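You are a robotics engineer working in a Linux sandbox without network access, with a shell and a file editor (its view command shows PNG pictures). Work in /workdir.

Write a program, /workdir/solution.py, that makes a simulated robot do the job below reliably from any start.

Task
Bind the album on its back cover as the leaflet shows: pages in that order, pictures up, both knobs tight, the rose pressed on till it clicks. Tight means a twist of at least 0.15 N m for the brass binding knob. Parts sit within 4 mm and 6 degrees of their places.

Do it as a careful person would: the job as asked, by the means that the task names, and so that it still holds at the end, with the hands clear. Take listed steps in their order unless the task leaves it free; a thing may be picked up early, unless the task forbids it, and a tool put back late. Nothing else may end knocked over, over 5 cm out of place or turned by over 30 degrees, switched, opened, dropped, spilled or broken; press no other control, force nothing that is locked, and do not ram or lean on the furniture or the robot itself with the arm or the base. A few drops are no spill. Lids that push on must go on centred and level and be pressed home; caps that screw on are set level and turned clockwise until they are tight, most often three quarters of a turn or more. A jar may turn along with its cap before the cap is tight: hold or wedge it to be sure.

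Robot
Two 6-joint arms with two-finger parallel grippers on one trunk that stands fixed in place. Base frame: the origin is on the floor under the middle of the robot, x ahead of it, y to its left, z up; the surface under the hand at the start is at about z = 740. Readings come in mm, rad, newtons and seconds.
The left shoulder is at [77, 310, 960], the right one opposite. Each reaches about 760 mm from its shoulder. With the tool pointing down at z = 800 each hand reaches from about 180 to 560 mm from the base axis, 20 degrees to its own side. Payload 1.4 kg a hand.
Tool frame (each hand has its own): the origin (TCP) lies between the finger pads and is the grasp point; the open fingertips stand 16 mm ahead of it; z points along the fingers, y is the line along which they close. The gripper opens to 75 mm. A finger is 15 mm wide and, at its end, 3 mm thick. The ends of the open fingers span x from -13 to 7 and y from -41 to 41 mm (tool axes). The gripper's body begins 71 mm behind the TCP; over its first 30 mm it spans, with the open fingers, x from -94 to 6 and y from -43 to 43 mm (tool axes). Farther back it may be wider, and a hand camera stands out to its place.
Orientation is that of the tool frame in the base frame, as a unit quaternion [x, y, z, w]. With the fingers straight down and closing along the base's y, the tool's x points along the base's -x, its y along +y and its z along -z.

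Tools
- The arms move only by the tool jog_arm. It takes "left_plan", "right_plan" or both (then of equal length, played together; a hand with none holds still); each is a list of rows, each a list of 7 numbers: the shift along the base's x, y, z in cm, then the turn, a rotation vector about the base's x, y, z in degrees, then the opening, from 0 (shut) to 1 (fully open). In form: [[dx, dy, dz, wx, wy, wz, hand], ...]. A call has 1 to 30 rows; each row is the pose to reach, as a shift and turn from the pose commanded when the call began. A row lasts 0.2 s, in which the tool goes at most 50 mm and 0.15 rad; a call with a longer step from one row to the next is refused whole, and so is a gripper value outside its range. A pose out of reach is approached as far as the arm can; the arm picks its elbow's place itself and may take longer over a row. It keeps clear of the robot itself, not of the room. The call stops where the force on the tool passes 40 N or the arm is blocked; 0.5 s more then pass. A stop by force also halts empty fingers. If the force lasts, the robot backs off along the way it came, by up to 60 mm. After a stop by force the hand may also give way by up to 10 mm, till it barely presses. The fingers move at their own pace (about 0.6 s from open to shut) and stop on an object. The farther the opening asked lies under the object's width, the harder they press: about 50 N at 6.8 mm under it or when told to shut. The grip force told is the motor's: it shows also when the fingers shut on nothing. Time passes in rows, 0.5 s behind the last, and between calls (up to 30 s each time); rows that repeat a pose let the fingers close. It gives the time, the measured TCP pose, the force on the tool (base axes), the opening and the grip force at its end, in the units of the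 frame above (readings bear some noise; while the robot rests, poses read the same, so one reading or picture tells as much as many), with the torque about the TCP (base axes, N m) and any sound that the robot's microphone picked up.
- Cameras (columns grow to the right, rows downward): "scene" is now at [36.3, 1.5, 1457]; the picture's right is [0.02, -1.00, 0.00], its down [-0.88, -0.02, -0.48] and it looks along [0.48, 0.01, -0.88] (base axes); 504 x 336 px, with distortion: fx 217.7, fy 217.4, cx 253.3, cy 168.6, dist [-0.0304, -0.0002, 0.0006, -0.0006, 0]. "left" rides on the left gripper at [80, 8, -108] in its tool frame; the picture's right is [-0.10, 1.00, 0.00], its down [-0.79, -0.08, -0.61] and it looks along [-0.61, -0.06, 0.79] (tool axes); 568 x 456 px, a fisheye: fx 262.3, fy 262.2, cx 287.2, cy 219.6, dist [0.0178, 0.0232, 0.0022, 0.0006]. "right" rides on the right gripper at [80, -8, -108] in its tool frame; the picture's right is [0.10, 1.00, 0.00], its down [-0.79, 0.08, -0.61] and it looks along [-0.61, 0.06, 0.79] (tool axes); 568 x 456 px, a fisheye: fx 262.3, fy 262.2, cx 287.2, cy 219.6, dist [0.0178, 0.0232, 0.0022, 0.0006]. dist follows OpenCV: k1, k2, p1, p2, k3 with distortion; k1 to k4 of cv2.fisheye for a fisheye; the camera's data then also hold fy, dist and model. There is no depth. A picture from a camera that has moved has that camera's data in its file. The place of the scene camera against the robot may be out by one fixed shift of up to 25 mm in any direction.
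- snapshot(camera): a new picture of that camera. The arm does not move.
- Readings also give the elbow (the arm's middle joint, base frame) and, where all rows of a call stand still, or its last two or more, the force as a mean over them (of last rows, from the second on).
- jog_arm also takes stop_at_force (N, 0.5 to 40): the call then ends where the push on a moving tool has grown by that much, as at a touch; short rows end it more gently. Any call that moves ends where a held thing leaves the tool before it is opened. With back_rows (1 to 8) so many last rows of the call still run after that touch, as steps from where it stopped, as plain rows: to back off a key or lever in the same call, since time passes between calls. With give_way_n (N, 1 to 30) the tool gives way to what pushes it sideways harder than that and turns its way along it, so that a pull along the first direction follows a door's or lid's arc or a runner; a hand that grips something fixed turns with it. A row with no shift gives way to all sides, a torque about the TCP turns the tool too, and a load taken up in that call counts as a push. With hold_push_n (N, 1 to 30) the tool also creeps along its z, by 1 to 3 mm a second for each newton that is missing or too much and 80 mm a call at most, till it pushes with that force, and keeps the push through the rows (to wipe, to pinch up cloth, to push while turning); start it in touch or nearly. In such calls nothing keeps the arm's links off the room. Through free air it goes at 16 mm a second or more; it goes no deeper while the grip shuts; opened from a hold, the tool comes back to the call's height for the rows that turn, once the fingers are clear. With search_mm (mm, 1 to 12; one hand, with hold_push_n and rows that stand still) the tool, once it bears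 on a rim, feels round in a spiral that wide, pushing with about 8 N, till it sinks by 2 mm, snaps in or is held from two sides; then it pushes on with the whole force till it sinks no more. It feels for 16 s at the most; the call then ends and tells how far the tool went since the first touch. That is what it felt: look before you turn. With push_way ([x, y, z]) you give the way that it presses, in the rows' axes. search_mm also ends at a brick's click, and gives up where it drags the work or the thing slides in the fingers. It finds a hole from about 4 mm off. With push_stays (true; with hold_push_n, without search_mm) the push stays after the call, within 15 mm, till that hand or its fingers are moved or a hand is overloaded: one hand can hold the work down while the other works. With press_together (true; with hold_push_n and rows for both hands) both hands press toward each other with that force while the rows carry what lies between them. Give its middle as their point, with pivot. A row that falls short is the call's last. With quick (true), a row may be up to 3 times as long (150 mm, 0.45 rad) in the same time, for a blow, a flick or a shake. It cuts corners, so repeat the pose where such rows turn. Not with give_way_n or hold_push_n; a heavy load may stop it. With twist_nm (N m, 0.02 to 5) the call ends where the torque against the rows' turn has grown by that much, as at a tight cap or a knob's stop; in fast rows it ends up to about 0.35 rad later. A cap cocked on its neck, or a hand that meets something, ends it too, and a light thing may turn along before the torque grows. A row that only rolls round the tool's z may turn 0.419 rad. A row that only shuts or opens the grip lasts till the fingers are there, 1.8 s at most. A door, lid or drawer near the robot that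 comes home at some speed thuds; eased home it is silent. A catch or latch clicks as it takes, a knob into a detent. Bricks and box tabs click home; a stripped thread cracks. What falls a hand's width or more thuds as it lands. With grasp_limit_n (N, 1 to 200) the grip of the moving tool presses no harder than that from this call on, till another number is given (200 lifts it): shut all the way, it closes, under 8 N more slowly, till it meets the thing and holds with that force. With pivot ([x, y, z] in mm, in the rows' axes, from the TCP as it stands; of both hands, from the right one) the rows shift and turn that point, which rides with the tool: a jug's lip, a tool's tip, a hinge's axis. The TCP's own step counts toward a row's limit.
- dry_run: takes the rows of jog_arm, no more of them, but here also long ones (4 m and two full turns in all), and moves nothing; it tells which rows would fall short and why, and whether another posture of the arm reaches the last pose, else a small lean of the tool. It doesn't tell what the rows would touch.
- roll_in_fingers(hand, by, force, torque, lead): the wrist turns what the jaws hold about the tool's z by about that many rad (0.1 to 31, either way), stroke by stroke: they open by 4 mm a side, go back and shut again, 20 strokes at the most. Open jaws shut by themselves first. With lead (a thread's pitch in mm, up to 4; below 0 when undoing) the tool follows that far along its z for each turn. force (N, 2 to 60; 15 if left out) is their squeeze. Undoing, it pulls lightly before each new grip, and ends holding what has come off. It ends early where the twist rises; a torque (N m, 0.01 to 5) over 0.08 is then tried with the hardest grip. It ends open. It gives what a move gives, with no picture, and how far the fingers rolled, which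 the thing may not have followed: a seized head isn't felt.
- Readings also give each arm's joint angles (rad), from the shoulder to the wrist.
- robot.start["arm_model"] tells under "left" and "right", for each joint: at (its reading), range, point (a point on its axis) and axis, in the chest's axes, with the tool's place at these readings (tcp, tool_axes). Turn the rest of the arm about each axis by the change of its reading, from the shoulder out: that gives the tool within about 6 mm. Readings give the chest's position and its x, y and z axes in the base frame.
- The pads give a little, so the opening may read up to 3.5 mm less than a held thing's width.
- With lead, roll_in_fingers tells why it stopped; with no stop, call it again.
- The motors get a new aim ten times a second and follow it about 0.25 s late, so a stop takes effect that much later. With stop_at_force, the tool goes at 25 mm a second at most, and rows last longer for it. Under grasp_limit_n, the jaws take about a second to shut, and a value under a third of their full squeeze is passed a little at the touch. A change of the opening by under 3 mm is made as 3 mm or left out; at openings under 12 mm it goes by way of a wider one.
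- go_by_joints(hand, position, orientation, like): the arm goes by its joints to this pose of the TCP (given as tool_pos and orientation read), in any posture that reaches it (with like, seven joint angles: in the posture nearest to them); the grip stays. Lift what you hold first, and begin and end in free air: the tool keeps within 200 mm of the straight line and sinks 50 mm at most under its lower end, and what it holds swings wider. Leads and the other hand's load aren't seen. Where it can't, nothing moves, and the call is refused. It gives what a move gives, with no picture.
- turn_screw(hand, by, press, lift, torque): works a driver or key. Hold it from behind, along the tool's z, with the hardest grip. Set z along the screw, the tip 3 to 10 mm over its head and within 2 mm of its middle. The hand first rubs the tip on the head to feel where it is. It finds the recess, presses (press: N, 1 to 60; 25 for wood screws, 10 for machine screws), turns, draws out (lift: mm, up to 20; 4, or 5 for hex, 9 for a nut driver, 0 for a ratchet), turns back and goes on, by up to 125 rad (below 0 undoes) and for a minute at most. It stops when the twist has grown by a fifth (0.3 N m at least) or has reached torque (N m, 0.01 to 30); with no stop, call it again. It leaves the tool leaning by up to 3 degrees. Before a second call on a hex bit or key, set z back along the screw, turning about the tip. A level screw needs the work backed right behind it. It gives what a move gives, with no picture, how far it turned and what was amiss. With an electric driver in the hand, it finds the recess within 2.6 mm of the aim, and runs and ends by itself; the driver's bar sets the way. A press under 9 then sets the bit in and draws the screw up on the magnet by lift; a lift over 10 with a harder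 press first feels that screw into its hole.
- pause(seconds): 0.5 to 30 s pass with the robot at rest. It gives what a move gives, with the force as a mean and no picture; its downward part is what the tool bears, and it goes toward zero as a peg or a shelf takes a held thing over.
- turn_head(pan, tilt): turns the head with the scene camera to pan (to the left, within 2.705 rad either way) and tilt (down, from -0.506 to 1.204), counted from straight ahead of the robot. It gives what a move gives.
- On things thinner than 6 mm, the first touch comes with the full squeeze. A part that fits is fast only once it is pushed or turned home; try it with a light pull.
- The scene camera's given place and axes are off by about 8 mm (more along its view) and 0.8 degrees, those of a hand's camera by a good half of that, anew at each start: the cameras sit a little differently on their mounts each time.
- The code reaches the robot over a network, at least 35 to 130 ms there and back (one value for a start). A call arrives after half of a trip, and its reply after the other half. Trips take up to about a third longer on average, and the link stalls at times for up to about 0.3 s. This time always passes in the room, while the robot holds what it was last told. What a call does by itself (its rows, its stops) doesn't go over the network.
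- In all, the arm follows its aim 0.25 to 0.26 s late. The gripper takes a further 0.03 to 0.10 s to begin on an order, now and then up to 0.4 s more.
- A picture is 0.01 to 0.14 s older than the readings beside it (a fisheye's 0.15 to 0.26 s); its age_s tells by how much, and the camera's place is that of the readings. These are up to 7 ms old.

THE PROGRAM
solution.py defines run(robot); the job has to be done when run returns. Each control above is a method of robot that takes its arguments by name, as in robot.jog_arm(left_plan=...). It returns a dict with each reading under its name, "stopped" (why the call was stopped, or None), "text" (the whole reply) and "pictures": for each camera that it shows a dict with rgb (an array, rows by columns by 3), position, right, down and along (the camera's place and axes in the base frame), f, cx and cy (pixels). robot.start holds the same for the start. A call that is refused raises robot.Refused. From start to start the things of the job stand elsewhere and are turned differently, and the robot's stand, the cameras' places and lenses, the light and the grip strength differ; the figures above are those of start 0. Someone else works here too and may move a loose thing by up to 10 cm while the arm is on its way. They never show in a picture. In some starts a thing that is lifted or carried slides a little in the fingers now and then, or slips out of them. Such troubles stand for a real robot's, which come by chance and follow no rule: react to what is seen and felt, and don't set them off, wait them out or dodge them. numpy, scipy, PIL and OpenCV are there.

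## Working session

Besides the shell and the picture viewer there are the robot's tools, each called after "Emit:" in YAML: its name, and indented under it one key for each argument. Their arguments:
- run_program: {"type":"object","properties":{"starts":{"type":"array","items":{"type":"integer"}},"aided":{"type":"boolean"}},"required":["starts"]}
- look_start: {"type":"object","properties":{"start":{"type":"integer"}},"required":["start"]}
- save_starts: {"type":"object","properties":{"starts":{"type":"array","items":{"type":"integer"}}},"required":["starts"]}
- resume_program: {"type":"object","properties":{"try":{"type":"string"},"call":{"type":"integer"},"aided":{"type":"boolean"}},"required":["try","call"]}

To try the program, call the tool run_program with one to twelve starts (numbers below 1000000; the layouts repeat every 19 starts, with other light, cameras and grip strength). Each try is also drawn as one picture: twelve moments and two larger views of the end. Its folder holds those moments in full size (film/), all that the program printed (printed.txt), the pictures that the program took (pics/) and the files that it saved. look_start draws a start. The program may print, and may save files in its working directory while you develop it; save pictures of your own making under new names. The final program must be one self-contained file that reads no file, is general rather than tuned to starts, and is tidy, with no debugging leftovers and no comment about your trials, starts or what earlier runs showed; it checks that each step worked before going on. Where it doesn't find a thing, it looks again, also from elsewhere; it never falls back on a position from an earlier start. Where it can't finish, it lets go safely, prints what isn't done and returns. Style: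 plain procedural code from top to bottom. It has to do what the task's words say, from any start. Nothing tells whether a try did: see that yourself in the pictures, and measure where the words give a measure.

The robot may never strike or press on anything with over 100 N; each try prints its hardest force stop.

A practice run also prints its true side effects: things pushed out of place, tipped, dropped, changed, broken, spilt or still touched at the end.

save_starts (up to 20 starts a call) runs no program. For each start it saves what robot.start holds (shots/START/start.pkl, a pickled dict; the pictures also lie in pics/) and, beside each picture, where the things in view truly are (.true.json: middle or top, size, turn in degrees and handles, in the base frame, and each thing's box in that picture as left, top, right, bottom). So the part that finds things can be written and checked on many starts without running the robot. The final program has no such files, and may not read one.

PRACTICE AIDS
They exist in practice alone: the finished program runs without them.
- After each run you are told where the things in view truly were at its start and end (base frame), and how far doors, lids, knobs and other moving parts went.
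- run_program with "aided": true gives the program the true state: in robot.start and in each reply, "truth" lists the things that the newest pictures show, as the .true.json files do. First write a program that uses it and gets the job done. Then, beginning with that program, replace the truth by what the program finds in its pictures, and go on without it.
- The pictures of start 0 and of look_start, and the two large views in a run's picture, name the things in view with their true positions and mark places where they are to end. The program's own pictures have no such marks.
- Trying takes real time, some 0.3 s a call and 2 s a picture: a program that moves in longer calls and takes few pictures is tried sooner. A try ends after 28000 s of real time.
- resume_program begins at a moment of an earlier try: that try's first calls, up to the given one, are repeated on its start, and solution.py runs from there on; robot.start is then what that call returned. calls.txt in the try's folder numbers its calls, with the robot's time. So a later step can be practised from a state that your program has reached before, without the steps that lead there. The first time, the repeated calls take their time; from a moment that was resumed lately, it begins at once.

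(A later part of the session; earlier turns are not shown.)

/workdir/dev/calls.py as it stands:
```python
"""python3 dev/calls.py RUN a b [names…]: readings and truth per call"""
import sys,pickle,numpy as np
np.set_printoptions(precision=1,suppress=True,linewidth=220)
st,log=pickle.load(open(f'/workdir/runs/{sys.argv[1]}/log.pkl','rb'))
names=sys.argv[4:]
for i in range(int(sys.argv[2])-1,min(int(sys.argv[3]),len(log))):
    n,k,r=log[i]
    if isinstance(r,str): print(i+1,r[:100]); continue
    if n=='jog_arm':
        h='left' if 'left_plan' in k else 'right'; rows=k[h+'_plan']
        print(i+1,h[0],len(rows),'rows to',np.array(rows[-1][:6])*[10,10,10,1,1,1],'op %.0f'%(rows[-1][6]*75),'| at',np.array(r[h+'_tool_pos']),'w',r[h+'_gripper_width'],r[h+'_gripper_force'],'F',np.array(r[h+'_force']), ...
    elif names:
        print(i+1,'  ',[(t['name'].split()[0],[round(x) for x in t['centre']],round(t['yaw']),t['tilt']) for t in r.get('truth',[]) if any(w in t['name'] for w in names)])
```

Emit:
run_program:
  starts: [19,24,30,31,37,26]
  aided: true

```text
start 19: the program ran to its end; ended at 959 s after 510 calls; force stops 1, the hardest at 40 N; side effects: none; picture: runs/030_start19/film.png
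truly, at the start (base frame, mm): red album page middle [378.0, -162.0, 753.0], turned -2.0 degrees; wooden spacer ring middle [318.0, 345.0, 752.0], turned -37.0 degrees; wooden spacer ring middle [418.0, 111.0, 752.0], turned -129.0 degrees; teal album page middle [345.0, 220.0, 753.0], turned -90.0 degrees; wooden spacer ring middle [526.0, 177.0, 752.0], turned 176.0 degrees; wooden spacer ring middle [309.0, 115.0, 752.0], turned 72.0 degrees; yellow album page middle [583.0, 377.0, 753.0], turned 39.0 degrees; wooden spacer ring middle [543.0, 111.0, 752.0], turned 146.0 degrees; wooden spacer ring middle [299.0, -16.0, 752.0], turned 69.0 degrees; purple front cover middle [343.0, -303.0, 757.0], turned 180.0 degrees; brass binding knob middle [366.0, 337.0, 754.0], turned -141.0 degrees; brass binding knob middle [461.0, 128.0, 754.0], turned 51.0 degrees; white cover rose middle [566.0, -267.0, 758.0], turned 95.0 degrees; album project board middle [405.0, 0.0, 746.0], turned -90.0 degrees; back cover middle [450.0, 0.0, 772.0], turned -90.0 degrees; album leaflet middle [712.0, 7.0, 873.0], turned -81.0 degrees
truly, at the end (base frame, mm): red album page middle [446.0, 0.0, 757.0], turned -92.0 degrees; wooden spacer ring middle [481.0, 63.0, 768.0], turned -159.0 degrees; wooden spacer ring middle [417.0, 62.0, 781.0], turned -97.0 degrees; teal album page middle [448.0, 0.0, 770.0], turned -91.0 degrees; wooden spacer ring middle [418.0, 63.0, 773.0], turned -105.0 degrees; yellow album page middle [583.0, 377.0, 753.0], turned 39.0 degrees; wooden spacer ring middle [418.0, 63.0, 789.0], turned 164.0 degrees; purple front cover middle [343.0, -303.0, 757.0], turned 180.0 degrees; brass binding knob middle [366.0, 337.0, 754.0], turned -141.0 degrees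; brass binding knob middle [461.0, 128.0, 754.0], turned 51.0 degrees; white cover rose middle [566.0, -267.0, 758.0], turned 95.0 degrees
Step 6: the ring isn't in its place.
Step 6: the ring isn't where it was.
Step 6: the ring isn't in its place.
Step 6: the ring isn't where it was.
Step 6: the ring has moved.
Step 6: the ring isn't where it was.
Step 6: the ring isn't in its place.
Step 6: the ring isn't where it was.
Step 6: the ring isn't where it was.
Step 6: no ring is to be seen.
Step 6: no ring is to be seen.
Step 6: no ring is to be seen.
Step 6: no ring is to be seen.
Step 6: no ring is to be seen.
Not done: ring, yellow page, ring, ring, front cover, knob, knob, rose.

start 24: the program ran to its end; ended at 1282 s after 801 calls; force stops 1, the hardest at 40 N; side effects: none; picture: runs/030_start24/film.png
truly, at the start (base frame, mm): red album page middle [492.0, -206.0, 753.0], turned -95.0 degrees; wooden spacer ring middle [479.0, 203.0, 752.0], turned 90.0 degrees; wooden spacer ring middle [380.0, -63.0, 752.0], turned 24.0 degrees; teal album page middle [295.0, 320.0, 753.0], turned -90.0 degrees; wooden spacer ring middle [252.0, 192.0, 752.0], turned 55.0 degrees; wooden spacer ring middle [311.0, 80.0, 752.0], turned -16.0 degrees; yellow album page middle [445.0, 320.0, 753.0], turned -90.0 degrees; wooden spacer ring middle [381.0, -279.0, 752.0], turned 173.0 degrees; wooden spacer ring middle [245.0, 56.0, 752.0], turned 73.0 degrees; purple front cover middle [280.0, -94.0, 757.0], turned -87.0 degrees; brass binding knob middle [438.0, 528.0, 751.0], turned 59.0 degrees; brass binding knob middle [524.0, 503.0, 754.0], turned 91.0 degrees; white cover rose middle [468.0, -335.0, 752.0], turned -163.0 degrees;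 album project board middle [355.0, 100.0, 746.0], turned -90.0 degrees; back cover middle [400.0, 100.0, 772.0], turned -90.0 degrees; album leaflet middle [642.0, 103.0, 873.0], turned -89.0 degrees
truly, at the end (base frame, mm): red album page middle [402.0, 99.0, 757.0], turned -89.0 degrees; teal album page middle [401.0, 99.0, 768.0], turned -89.0 degrees; yellow album page middle [402.0, 100.0, 779.0], turned -89.0 degrees; purple front cover middle [402.0, 100.0, 794.0], turned -89.0 degrees; brass binding knob middle [368.0, 162.0, 795.0], turned -92.0 degrees; brass binding knob middle [432.0, 162.0, 795.0], turned 72.0 degrees; white cover rose middle [400.0, 80.0, 813.0], turned -180.0 degrees; album project board middle [355.0, 100.0, 746.0], turned -90.0 degrees; back cover middle [400.0, 99.0, 772.0], turned -90.0 degrees; folded teal t-shirt middle [521.0, -709.0, 770.0], turned -89.0 degrees; folded teal t-shirt middle [527.0, -703.0, 750.0], turned -91.0 degrees
Step 9: the ring has moved.
Step 9: the ring isn't where it was.
Step 13: the fingers missed the rose.
Step 13: the rose doesn't click.
Step 13: the rose doesn't click.
Step 13: the rose doesn't click.
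Step 13: the rose doesn't click.
Step 13: the rose doesn't click.
Step 13: the rose doesn't click.
Step 13: the rose doesn't click.
Step 13: the rose doesn't click.
Step 13: the rose doesn't click.
Step 13: the rose doesn't click.
Step 13: the rose doesn't click.
Step 13: the rose doesn't click.
Step 13: the rose doesn't click.
Not done: rose.

start 30: the program ran to its end; ended at 1099 s after 702 calls; force stops 0; side effects: none; picture: runs/030_start30/film.png
truly, at the start (base frame, mm): red album page middle [545.0, -70.0, 753.0], turned -90.0 degrees; wooden spacer ring middle [335.0, 125.0, 752.0], turned -53.0 degrees; wooden spacer ring middle [394.0, 249.0, 752.0], turned 126.0 degrees; teal album page middle [395.0, 370.0, 753.0], turned -90.0 degrees; wooden spacer ring middle [349.0, 222.0, 752.0], turned 14.0 degrees; wooden spacer ring middle [367.0, 35.0, 752.0], turned 33.0 degrees; yellow album page middle [545.0, 370.0, 753.0], turned -90.0 degrees; wooden spacer ring middle [496.0, 35.0, 752.0], turned 91.0 degrees; wooden spacer ring middle [434.0, 257.0, 752.0], turned 111.0 degrees; purple front cover middle [395.0, -70.0, 757.0], turned -90.0 degrees; brass binding knob middle [406.0, 551.0, 754.0], turned 85.0 degrees; brass binding knob middle [487.0, 553.0, 754.0], turned -86.0 degrees; white cover rose middle [408.0, -200.0, 758.0], turned -83.0 degrees; album project board middle [455.0, 150.0, 746.0], turned -90.0 degrees; back cover middle [500.0, 150.0, 772.0], turned -90.0 degrees
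truly, at the end (base frame, mm): red album page middle [499.0, 152.0, 757.0], turned -90.0 degrees; teal album page middle [501.0, 151.0, 768.0], turned -90.0 degrees; yellow album page middle [499.0, 152.0, 779.0], turned -91.0 degrees; purple front cover middle [500.0, 152.0, 794.0], turned -90.0 degrees; brass binding knob middle [532.0, 214.0, 795.0], turned 93.0 degrees; brass binding knob middle [468.0, 214.0, 795.0], turned -53.0 degrees; white cover rose middle [500.0, 127.0, 806.0], turned -37.0 degrees; album project board middle [455.0, 150.0, 746.0], turned -90.0 degrees; back cover middle [500.0, 151.0, 772.0], turned -90.0 degrees; folded teal t-shirt middle [621.0, -659.0, 770.0], turned -89.0 degrees
[275 343s] STOPPED stopped in row 3 (left hand): the held thing left the tool; the commanded pose is now the 
Step 9: the ring slipped out of the fingers.
[478 706s] STOPPED stopped in row 21 (left hand): the held thing left the tool; the commanded pose is now the
The album is bound, both knobs are tight and the rose has clicked.

start 31: the program ran to its end; ended at 966 s after 579 calls; force stops 0; side effects: none; picture: runs/030_start31/film.png
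truly, at the start (base frame, mm): red album page middle [495.0, -20.0, 753.0], turned -90.0 degrees; wooden spacer ring middle [332.0, 201.0, 752.0], turned -3.0 degrees; teal album page middle [345.0, 420.0, 753.0], turned -90.0 degrees; wooden spacer ring middle [545.0, 267.0, 752.0], turned 161.0 degrees; wooden spacer ring middle [303.0, -102.0, 752.0], turned -24.0 degrees; yellow album page middle [495.0, 420.0, 753.0], turned -90.0 degrees; wooden spacer ring middle [291.0, 189.0, 752.0], turned 90.0 degrees; wooden spacer ring middle [310.0, 309.0, 752.0], turned -130.0 degrees; purple front cover middle [342.0, 14.0, 757.0], turned 95.0 degrees; brass binding knob middle [581.0, 462.0, 751.0], turned 111.0 degrees; brass binding knob middle [342.0, 554.0, 754.0], turned 88.0 degrees; white cover rose middle [518.0, -188.0, 758.0], turned -10.0 degrees; album project board middle [405.0, 200.0, 746.0], turned -90.0 degrees; back cover middle [450.0, 200.0, 772.0], turned -90.0 degrees
truly, at the end (base frame, mm): red album page middle [452.0, 201.0, 757.0], turned -90.0 degrees; teal album page middle [452.0, 201.0, 768.0], turned -90.0 degrees; yellow album page middle [452.0, 201.0, 779.0], turned -90.0 degrees; purple front cover middle [451.0, 202.0, 794.0], turned -90.0 degrees; brass binding knob middle [419.0, 264.0, 795.0], turned 62.0 degrees; brass binding knob middle [483.0, 263.0, 795.0], turned 61.0 degrees; white cover rose middle [451.0, 177.0, 806.0], turned 35.0 degrees; album project board middle [405.0, 200.0, 746.0], turned -90.0 degrees; back cover middle [450.0, 201.0, 772.0], turned -91.0 degrees; folded teal t-shirt middle [571.0, -609.0, 770.0], turned -89.0 degrees; folded teal t-shirt middle [577.0, -603.0, 750.0], turned -91.0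 degrees
The album is bound, both knobs are tight and the rose has clicked.

start 37: the program ran to its end; ended at 1158 s after 731 calls; force stops 0; side effects: none; picture: runs/030_start37/film.png
truly, at the start (base frame, mm): red album page middle [551.0, -283.0, 753.0], turned 178.0 degrees; wooden spacer ring middle [294.0, 119.0, 752.0], turned -21.0 degrees; wooden spacer ring middle [345.0, 320.0, 752.0], turned 151.0 degrees; teal album page middle [345.0, 220.0, 753.0], turned -90.0 degrees; wooden spacer ring middle [309.0, -107.0, 752.0], turned -149.0 degrees; wooden spacer ring middle [407.0, 108.0, 752.0], turned -3.0 degrees; yellow album page middle [495.0, 220.0, 753.0], turned -90.0 degrees; wooden spacer ring middle [445.0, 118.0, 752.0], turned -98.0 degrees; wooden spacer ring middle [446.0, -113.0, 752.0], turned -99.0 degrees; purple front cover middle [352.0, -269.0, 757.0], turned 104.0 degrees; brass binding knob middle [530.0, 384.0, 754.0], turned -40.0 degrees; brass binding knob middle [539.0, 340.0, 754.0], turned -95.0 degrees; white cover rose middle [529.0, -435.0, 752.0], turned -125.0 degrees; album project board middle [405.0, 0.0, 746.0], turned -90.0 degrees; back cover middle [450.0, 0.0, 772.0], turned -90.0 degrees
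truly, at the end (base frame, mm): red album page middle [451.0, 1.0, 757.0], turned -90.0 degrees; teal album page middle [450.0, 1.0, 768.0], turned -90.0 degrees; yellow album page middle [449.0, 1.0, 779.0], turned -91.0 degrees; purple front cover middle [450.0, 1.0, 794.0], turned -91.0 degrees; brass binding knob middle [483.0, 63.0, 795.0], turned -102.0 degrees; brass binding knob middle [419.0, 64.0, 795.0], turned 119.0 degrees; white cover rose middle [450.0, -24.0, 806.0], turned -30.0 degrees
Step 3: the ring slid in the fingers.
Step 5: the fingers missed the ring.
The album is bound, both knobs are tight and the rose has clicked.

start 26: the program crashed; ended at 1003 s after 603 calls; force stops 0; side effects: none; picture: runs/030_start26/film.png
truly, at the start (base frame, mm): red album page middle [507.0, -173.0, 753.0], turned 92.0 degrees; wooden spacer ring middle [298.0, 186.0, 752.0], turned -140.0 degrees; wooden spacer ring middle [300.0, 246.0, 752.0], turned -93.0 degrees; teal album page middle [295.0, 370.0, 753.0], turned -90.0 degrees; wooden spacer ring middle [480.0, 208.0, 752.0], turned -172.0 degrees; wooden spacer ring middle [262.0, 63.0, 752.0], turned 84.0 degrees; yellow album page middle [445.0, 370.0, 753.0], turned -90.0 degrees; wooden spacer ring middle [224.0, 146.0, 752.0], turned -171.0 degrees; wooden spacer ring middle [245.0, 263.0, 752.0], turned 72.0 degrees; purple front cover middle [295.0, -70.0, 757.0], turned -90.0 degrees; brass binding knob middle [473.0, 538.0, 754.0], turned -77.0 degrees; brass binding knob middle [531.0, 579.0, 750.0], turned 44.0 degrees; white cover rose middle [411.0, -244.0, 758.0], turned -24.0 degrees; album project board middle [355.0, 150.0, 746.0], turned -90.0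 degrees; back cover middle [400.0, 150.0, 772.0], turned -90.0 degrees; album leaflet middle [653.0, 146.0, 873.0], turned -96.0 degrees
truly, at the end (base frame, mm): red album page middle [401.0, 150.0, 757.0], turned -91.0 degrees; teal album page middle [400.0, 151.0, 768.0], turned -91.0 degrees; yellow album page middle [399.0, 151.0, 779.0], turned -91.0 degrees; purple front cover middle [400.0, 151.0, 794.0], turned -90.0 degrees; brass binding knob middle [433.0, 213.0, 795.0], turned 102.0 degrees; brass binding knob middle [369.0, 214.0, 795.0], turned -116.0 degrees; white cover rose middle [411.0, -244.0, 758.0], turned -24.0 degrees; back cover middle [400.0, 150.0, 772.0], turned -91.0 degrees; album project board middle [355.0, 150.0, 746.0], turned -90.0 degrees; album leaflet middle [653.0, 146.0, 873.0], turned -96.0 degrees; folded teal t-shirt middle [521.0, -659.0, 770.0], turned -89.0 degrees; folded teal t-shirt middle [527.0, -653.0, 750.0], turned -91.0 degrees
Step 12: the knob isn't where it was.
  return _methods._mean(a, axis=axis, dtype=dtype,
  ret = ret.dtype.type(ret / rcount)
Traceback (most recent call last):
  File "solution.py", line 1883, in run
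    try: _run(Logged(robot))
         ~~~~^^^^^^^^^^^^^^^
  File "solution.py", line 1842, in run
    missing = bind_album(robot) if get_ready(robot) else [kind for kind, _ in steps()]
              ~~~~~~~~~~^^^^^^^
  File "solution.py", line 1836, in bind_album
    if not do_step(robot, index, kind, place):
           ~~~~~~~^^^^^^^^^^^^^^^^^^^^^^^^^^^
  File "solution.py", line 1790, in do_step
    bring(robot, kind, goal_of(kind, place))
    ~~~~~^^^^^^^^^^^^^^^^^^^^^^^^^^^^^^^^^^^
  File "solution.py", line 1761, in bring
    if kind == "rose" and not measure_loose(look_around(robot, middle_of(things[0])), things[0], 12):
                              ~~~~~~~~~~~~~^^^^^^^^^^^^^^^^^^^^^^^^^^^^^^^^^^^^^^^^^^^^^^^^^^^^^^^^^
  File "solution.py", line 1168, in measure_loose
    T, share = measure_rose(pics, thing, reach)
               ~~~~~~~~~~~~^^^^^^^^^^^^^^^^^^^^
  File "solution.py", line 1158, in measure_rose
    return axis_pose(best[1], best[2], "rose"), best[0]
           ~~~~~~~~~^^^^^^^^^^^^^^^^^^^^^^^^^^
  File "solution.py", line 876, in axis_pose
    turn = np.cross(UP, axis)
ValueError: At least one array has zero dimension
```

```bash
cd /workdir && python3 dev/summ.py 030_start19 | cut -c1-330; awk '/STEP teal/{f=1} f' runs/030_start19/trace.txt | grep -v -E '\] (look|cell|load) ' | sed -n 1,62p | cut -c1-140
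```

```text
== 030_start19
  35 red page    r p10. c3.1 miss5 peck2 m0.89 m0.89 at0.92
  64 ring        l p5. c0.53 miss6 peck2 m0.95 m0.92 at0.87
  96 ring        l p5. c0.53 miss2 peck2 m0.97 m1.0 at0.83
 120 teal page   l p15. c3.45 miss5 peck3 m0.92 m0.96 at0.97
 151 ring        l p5. c0.52 miss3 peck2 m0.98 m0.95 at0.85
 177 ring        l p5. c0.53 miss2 peck2 m1.0 m1.0 STOP@200 at0.78 <201:the ring isn't in its place> at0.54 at0.31 m0.95
 211 ring        r p15. c14.72 RELAY miss0 peck0 m0.23 <215:the ring isn't where it was>
 229 ring        l p5. c0.54 miss1 peck6 m0.97 m0.93 at0.53 <259:the ring isn't in its place> at0.41 at0.31
 269 ring        r p15. c14.43 RELAY miss0 peck0 m0.23 <273:the ring isn't where it was>
 287 ring        l p15. c1.09 miss0 peck0 m0.97 m0.17 <292:the ring has moved>
 294 ring        l p15. c1.15 miss0 peck0 m0.0 <296:the ring isn't where it was> m0.99
 305 ring        l p5. c0.53 miss5 peck4 m0.97 m1.0 at0.47 <338:the ring isn't in its place> at0.4 at0.47
 348 ring        r p15. c14.54 RELAY miss0 peck0 m0.2 <352:the ring isn't where it was>
 366 ring        l p25. c2.51 miss0 peck0 m0.13 <370:the ring isn't where it was> <402:no ring is to be seen> <428:no ring is to be seen> <454:no ring is to be seen> <480:no ring is to be seen> <506:no ring is to be seen>
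[120 176s] STEP teal page left [15.  0.] 3.45 False [339.  215.5 748. ]
[122 180s] measured teal page [340.52 215.74 747.5 ] 0.06 0.29 0.92
[124 182s] measured teal page [340.69 215.68 747.52] 0.1 0.29 0.96
[124 182s] grip miss [-0.63  0.41  4.02  0.27  0.57 -0.23] [-0.7 -0.2  0.9]
[127 185s] shut [ 1.01  0.08 -0.06 -0.25 -0.01 -0.23] [-0.16 -0.62  1.37] 48.8
[133 193s] miss [1.43 2.33 0.32 1.43 2.3  0.6 ] 0.23 [ 0.7 -0.9 -0.5]
[135 195s] miss [ 1.1   0.13 -0.04  1.1   0.35  0.04] 0.12 [-1.5 -0.1  0.4]
[137 197s] miss [-0.05  1.75 -1.03 -0.05  1.64 -0.91] 0.13 [ 0.7 -0.4 -0.2]
[139 200s] miss [ 0.92 -0.82  2.54  0.92 -0.94  2.41] 0.24 [-1.9  1.1 -0.1]
[141 202s] miss [ 0.39 -0.3   0.34  0.39 -0.17  0.35] 0.11 [-1.4  1.4  0.2]
[143 203s] peck 0 45.69 [ 0.26 -0.27] 0.06 0.13 [-0.3 -0.7  0.5]
[145 204s] peck 1 39.51 [0.07 0.06] 0.09 0.18 [ 1.  -0.8  0. ]
[147 206s] peck 1 39.16 [0.13 0.03] 0.1 0.23 [ 0.2  0.2 -0.4]
[151 210s] is at teal page [ 1.63  1.06 -0.33  0.09  0.29  0.28] 0.97
[151 210s] album [0.71 0.42] 0.17 0.99
[151 210s] STEP ring left [5. 0.] 0.52 False [313.  340.5 748. ]
[153 214s] measured ring [313.29 340.6  748.  ] 0.0 0.0 0.98
[155 216s] measured ring [313.21 340.64 748.  ] 0.0 0.0 0.95
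[155 216s] grip miss [-2.51  0.95  6.07 -0.11  0.48 -0.02] [1.  0.  0.7]
[158 219s] shut [ 1.72 -0.73 -0.79 -0.29 -0.54  0.07] [-0.22 -0.02  0.34] 16.6
[165 230s] miss [ 1.03  2.61 -1.8 ] 0.44 [-1.3  0.1  0.1]
[167 232s] miss [-0.52  1.19  0.68] 0.15 [-0.6 -0.2  0.2]
[169 235s] miss [ 0.45 -0.   -0.59] 0.12 [-0.5 -0.2  0. ]
[171 236s] peck 0 44.27 [-0.89  0.23] -0.04 0.08 [ 1.1 -0.7  0. ]
[173 237s] peck 1 37.1 [ 0.26 -0.38] -0.04 0.03 [-0.3 -0.1  0.2]
[177 240s] is at ring [-1.8   0.97  0.   -0.    0.    0.  ] 0.85
[177 240s] album [-0.92  0.61] 0.06 0.97
[177 240s] STEP ring left [5. 0.] 0.53 False [520.28 172.39 748.  ]
[180 248s] measured ring [521.33 172.74 748.  ] 0.0 0.0 1.0
[182 251s] measured ring [521.36 172.73 748.  ] 0.0 0.0 1.0
[182 251s] grip miss [-1.07  1.27  3.12 -0.14  0.54 -0.17] [-0.4 -0.2  0.1]
[185 253s] shut [ 0.29 -0.39 -0.71 -0.17 -0.31 -0.19] [ 0.47 -0.37  0.62] 15.8
[191 262s] miss [ 0.34  3.65 -0.75] 0.75 [ 1.  -1.3  0.7]
[193 264s] miss [ 0.15  0.36 -0.52] 0.31 [-0.3  0.1  0.4]
[195 266s] peck 0 44.4 [-0.   -0.65] 0.23 0.51 [-0.5 -0.3  0.4]
[197 267s] peck 1 37.23 [0.4  0.44] 0.22 0.41 [-0.3  0.7  0.9]
[200 270s] STOPPED stopped in row 2 (left hand): the force on the tool passed its limit at 40 N (the readings
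[201 270s] is at ring [ 2.53 -2.84  0.    0.   -0.    0.  ] 0.78
[201 270s] SETBACK the ring isn't in its place
[211 293s] is at ring [ 0.45 -1.17  0.   -0.   -0.    0.  ] 0.54
[211 293s] is at ring [ 1.1   0.07  0.    0.   -0.   -0.  ] 0.31
[211 293s] page red page 0
[211 293s] page teal page 0
[211 293s] page yellow page -1
[211 293s] page front cover -1
[211 293s] ring [1.0, 0.7, 0.61] rest 0.57
[211 293s] knob [1.0] rest 0.01
[211 293s] rose [] rest 0.33
[211 293s] measured ring [413.15 106.65 748.01] -0.0 0.0 0.95
[211 293s] STEP ring right [15.   2.5] 14.72 True [499.37 -71.92 764.91]
[215 309s] measured ring [498.62 -70.1  765.64] 0.43 22.64 0.23
[215 309s] SETBACK the ring isn't where it was
[229 351s] page red page 0
[229 351s] page teal page 0
[229 351s] page yellow page -1
[229 351s] page front cover 0.16
[229 351s] ring [1.0, 1.0] rest 0.39
[229 351s] knob [0.95] rest 0.28
[229 351s] rose [0.89] rest 0.27
[229 351s] STEP ring left [5. 0.] 0.54 False [413.43 106.24 748.  ]
[232 363s] measured ring [413.06 106.34 748.  ] 0.0 0.0 0.97
[234 366s] measured ring [413.12 106.41 748.  ] 0.0 0.0 0.93
```

```bash
cd /workdir && tail -25 runs/030_start26/trace.txt | grep -v -E '\] (cell|load) ' | cut -c1-200; python3 dev/calls.py 030_start26 592 603 | cut -c1-200
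```

```text
[579 963s] stroke 2254.07 0.28 [ 0.  -0.7  0.3] 23.2 [0. 0. 0.]
[582 966s] strokes left 465.0 240.0 5.0
[584 969s] look 32.49 [0.01 0.84 1.31 0.1  0.27 0.36] [0.81 0.81 0.81 0.2  0.2  0.2 ]
[584 969s] is at knob [ 0.06 -0.22  0.    0.   -0.   -0.  ] 0.96
[586 971s] look 27.95 [0.29 0.58 1.59 0.04 0.12 0.02] [0.81 0.81 0.81 0.2  0.2  0.2 ]
[586 971s] regrip [-0.67  2.03 -0.05  0.27  0.33 -0.64] [ 0.4  0.1 -0.1]
[588 973s] feel 0.0 0.15 [-0.4  0.   0.9] 23.8
[589 974s] feel 0.54 0.13 [-1.7  0.9  1.2] 23.8
[590 975s] feel 3.47 0.04 [-0.4  0.1 -0.2] 23.5
[591 976s] feel 6.23 0.12 [-0.6 -0.3  0.5] 23.5
[592 977s] feel 8.26 0.2 [-1.3  0.6  0.2] 23.2
[593 978s] feel 10.29 0.26 [-0.6 -0.6  0.9] 23.2
[593 978s] stroke 2195.7 0.28 [-0.6 -0.6  0.9] 23.2 [0. 0. 0.]
[599 990s] look 36.35 [0.47 0.3  0.31 0.44 0.09 0.34] [0.85 0.85 0.84 0.2  0.2  0.2 ]
[601 996s] look 38.25 [1.26 1.   0.4  0.15 0.33 0.02] [0.83 0.83 0.83 0.2  0.2  0.2 ]
[603 1003s] look 24.77 [0.05 0.41 0.7  0.48 0.06 0.31] [0.86 0.85 0.84 0.2  0.2  0.2 ]
[603 1003s] is at knob [ 0.06  0.14 -0.   -0.    0.    0.  ] 0.85
[603 1003s] is at knob [-0.14 -0.23 -0.    0.    0.   -0.  ] 0.89
[603 1003s] cover [-1.07  1.53 -0.84 -0.06 -0.09 -0.78] 0.78 [np.True_, np.True_]
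[603 1003s] cpu 85.64
592 l 2 rows to [ 0.   0.   0.  -0.   0.  -2.5] op 0 | at [370.5 214.  803.4] w 23.2 55.0 F [-1.3  0.6  0.2] Mz 0.22   
593 l 2 rows to [ 0.  -0.   0.  -0.   0.  -2.5] op 0 | at [370.7 214.4 803.5] w 23.2 55.4 F [-0.6 -0.6  0.9] Mz 0.28   
594 l 1 rows to [-0.4 -0.4  0.7  0.1 -0.   2.6] op 0 | at [370.9 215.4 803.6] w 23.2 54.6 F [ 0.7 -0.8 -0.6] Mz 0.04   
595 l 2 rows to [0. 0. 0. 0. 0. 0.] op 40 | at [370.8 215.  803.5] w 40.3 0.0 F [ 0.6 -0.8  0.1] Mz 0.01   
596 l 4 rows to [ 0.  0. 45.  0.  0.  0.] op 40 | at [370.2 215.  845.6] w 40.3 0.1 F [-0.2 -0.5 -0.5] Mz -0.01   
597 l 30 rows to [-24.9 -26.4 -13.7   5.  -10.  169.2] op 0 | at [346.  187.5 835.8] w 0.0 40.1 F [-0.5  0.4 -0.3] Mz 0.02   
598 l 4 rows to [ 2.3 -5.6 -0.9 -0.4  0.2 -6.8] op 0 | at [348.2 182.2 834.6] w 0.0 40.2 F [0.  0.5 0.1] Mz 0.0   
600 l 30 rows to [121.4 -72.2   2.5   6.6  -2.3 164.8] op 0 | at [468.9 109.3 837.5] w 0.0 40.3 F [0.  0.6 0.4] Mz 0.0   
602 l 29 rows to [ -30.6  -16.7   -1.    -6.3    2.3 -164.9] op 0 | at [438.6  93.2 832.3] w 0.0 39.9 F [ 0.8 -0.2  0.2] Mz 0.01   
```

```bash
cd /workdir && ls && wc -l src/*.py && cat build.sh
```

```text
__pycache__
build.sh
dev
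lst.py
lst2.py
pics
runs
shots
solution.py
src
start0
  146 src/a_head.py
  257 src/b_arm.py
  308 src/c_cam.py
   92 src/d_setup.py
   45 src/dev.py
  394 src/e_parts.py
  184 src/f_plan.py
  302 src/g_act.py
  169 src/z_main.py
 1897 total
#!/bin/bash
# ./build.sh MAIN  -> dev build with logging
cd /workdir; cat src/[a-y]_*.py ${1:-src/z_main.py} src/dev.py > solution.py; python3 -m py_compile solution.py
```

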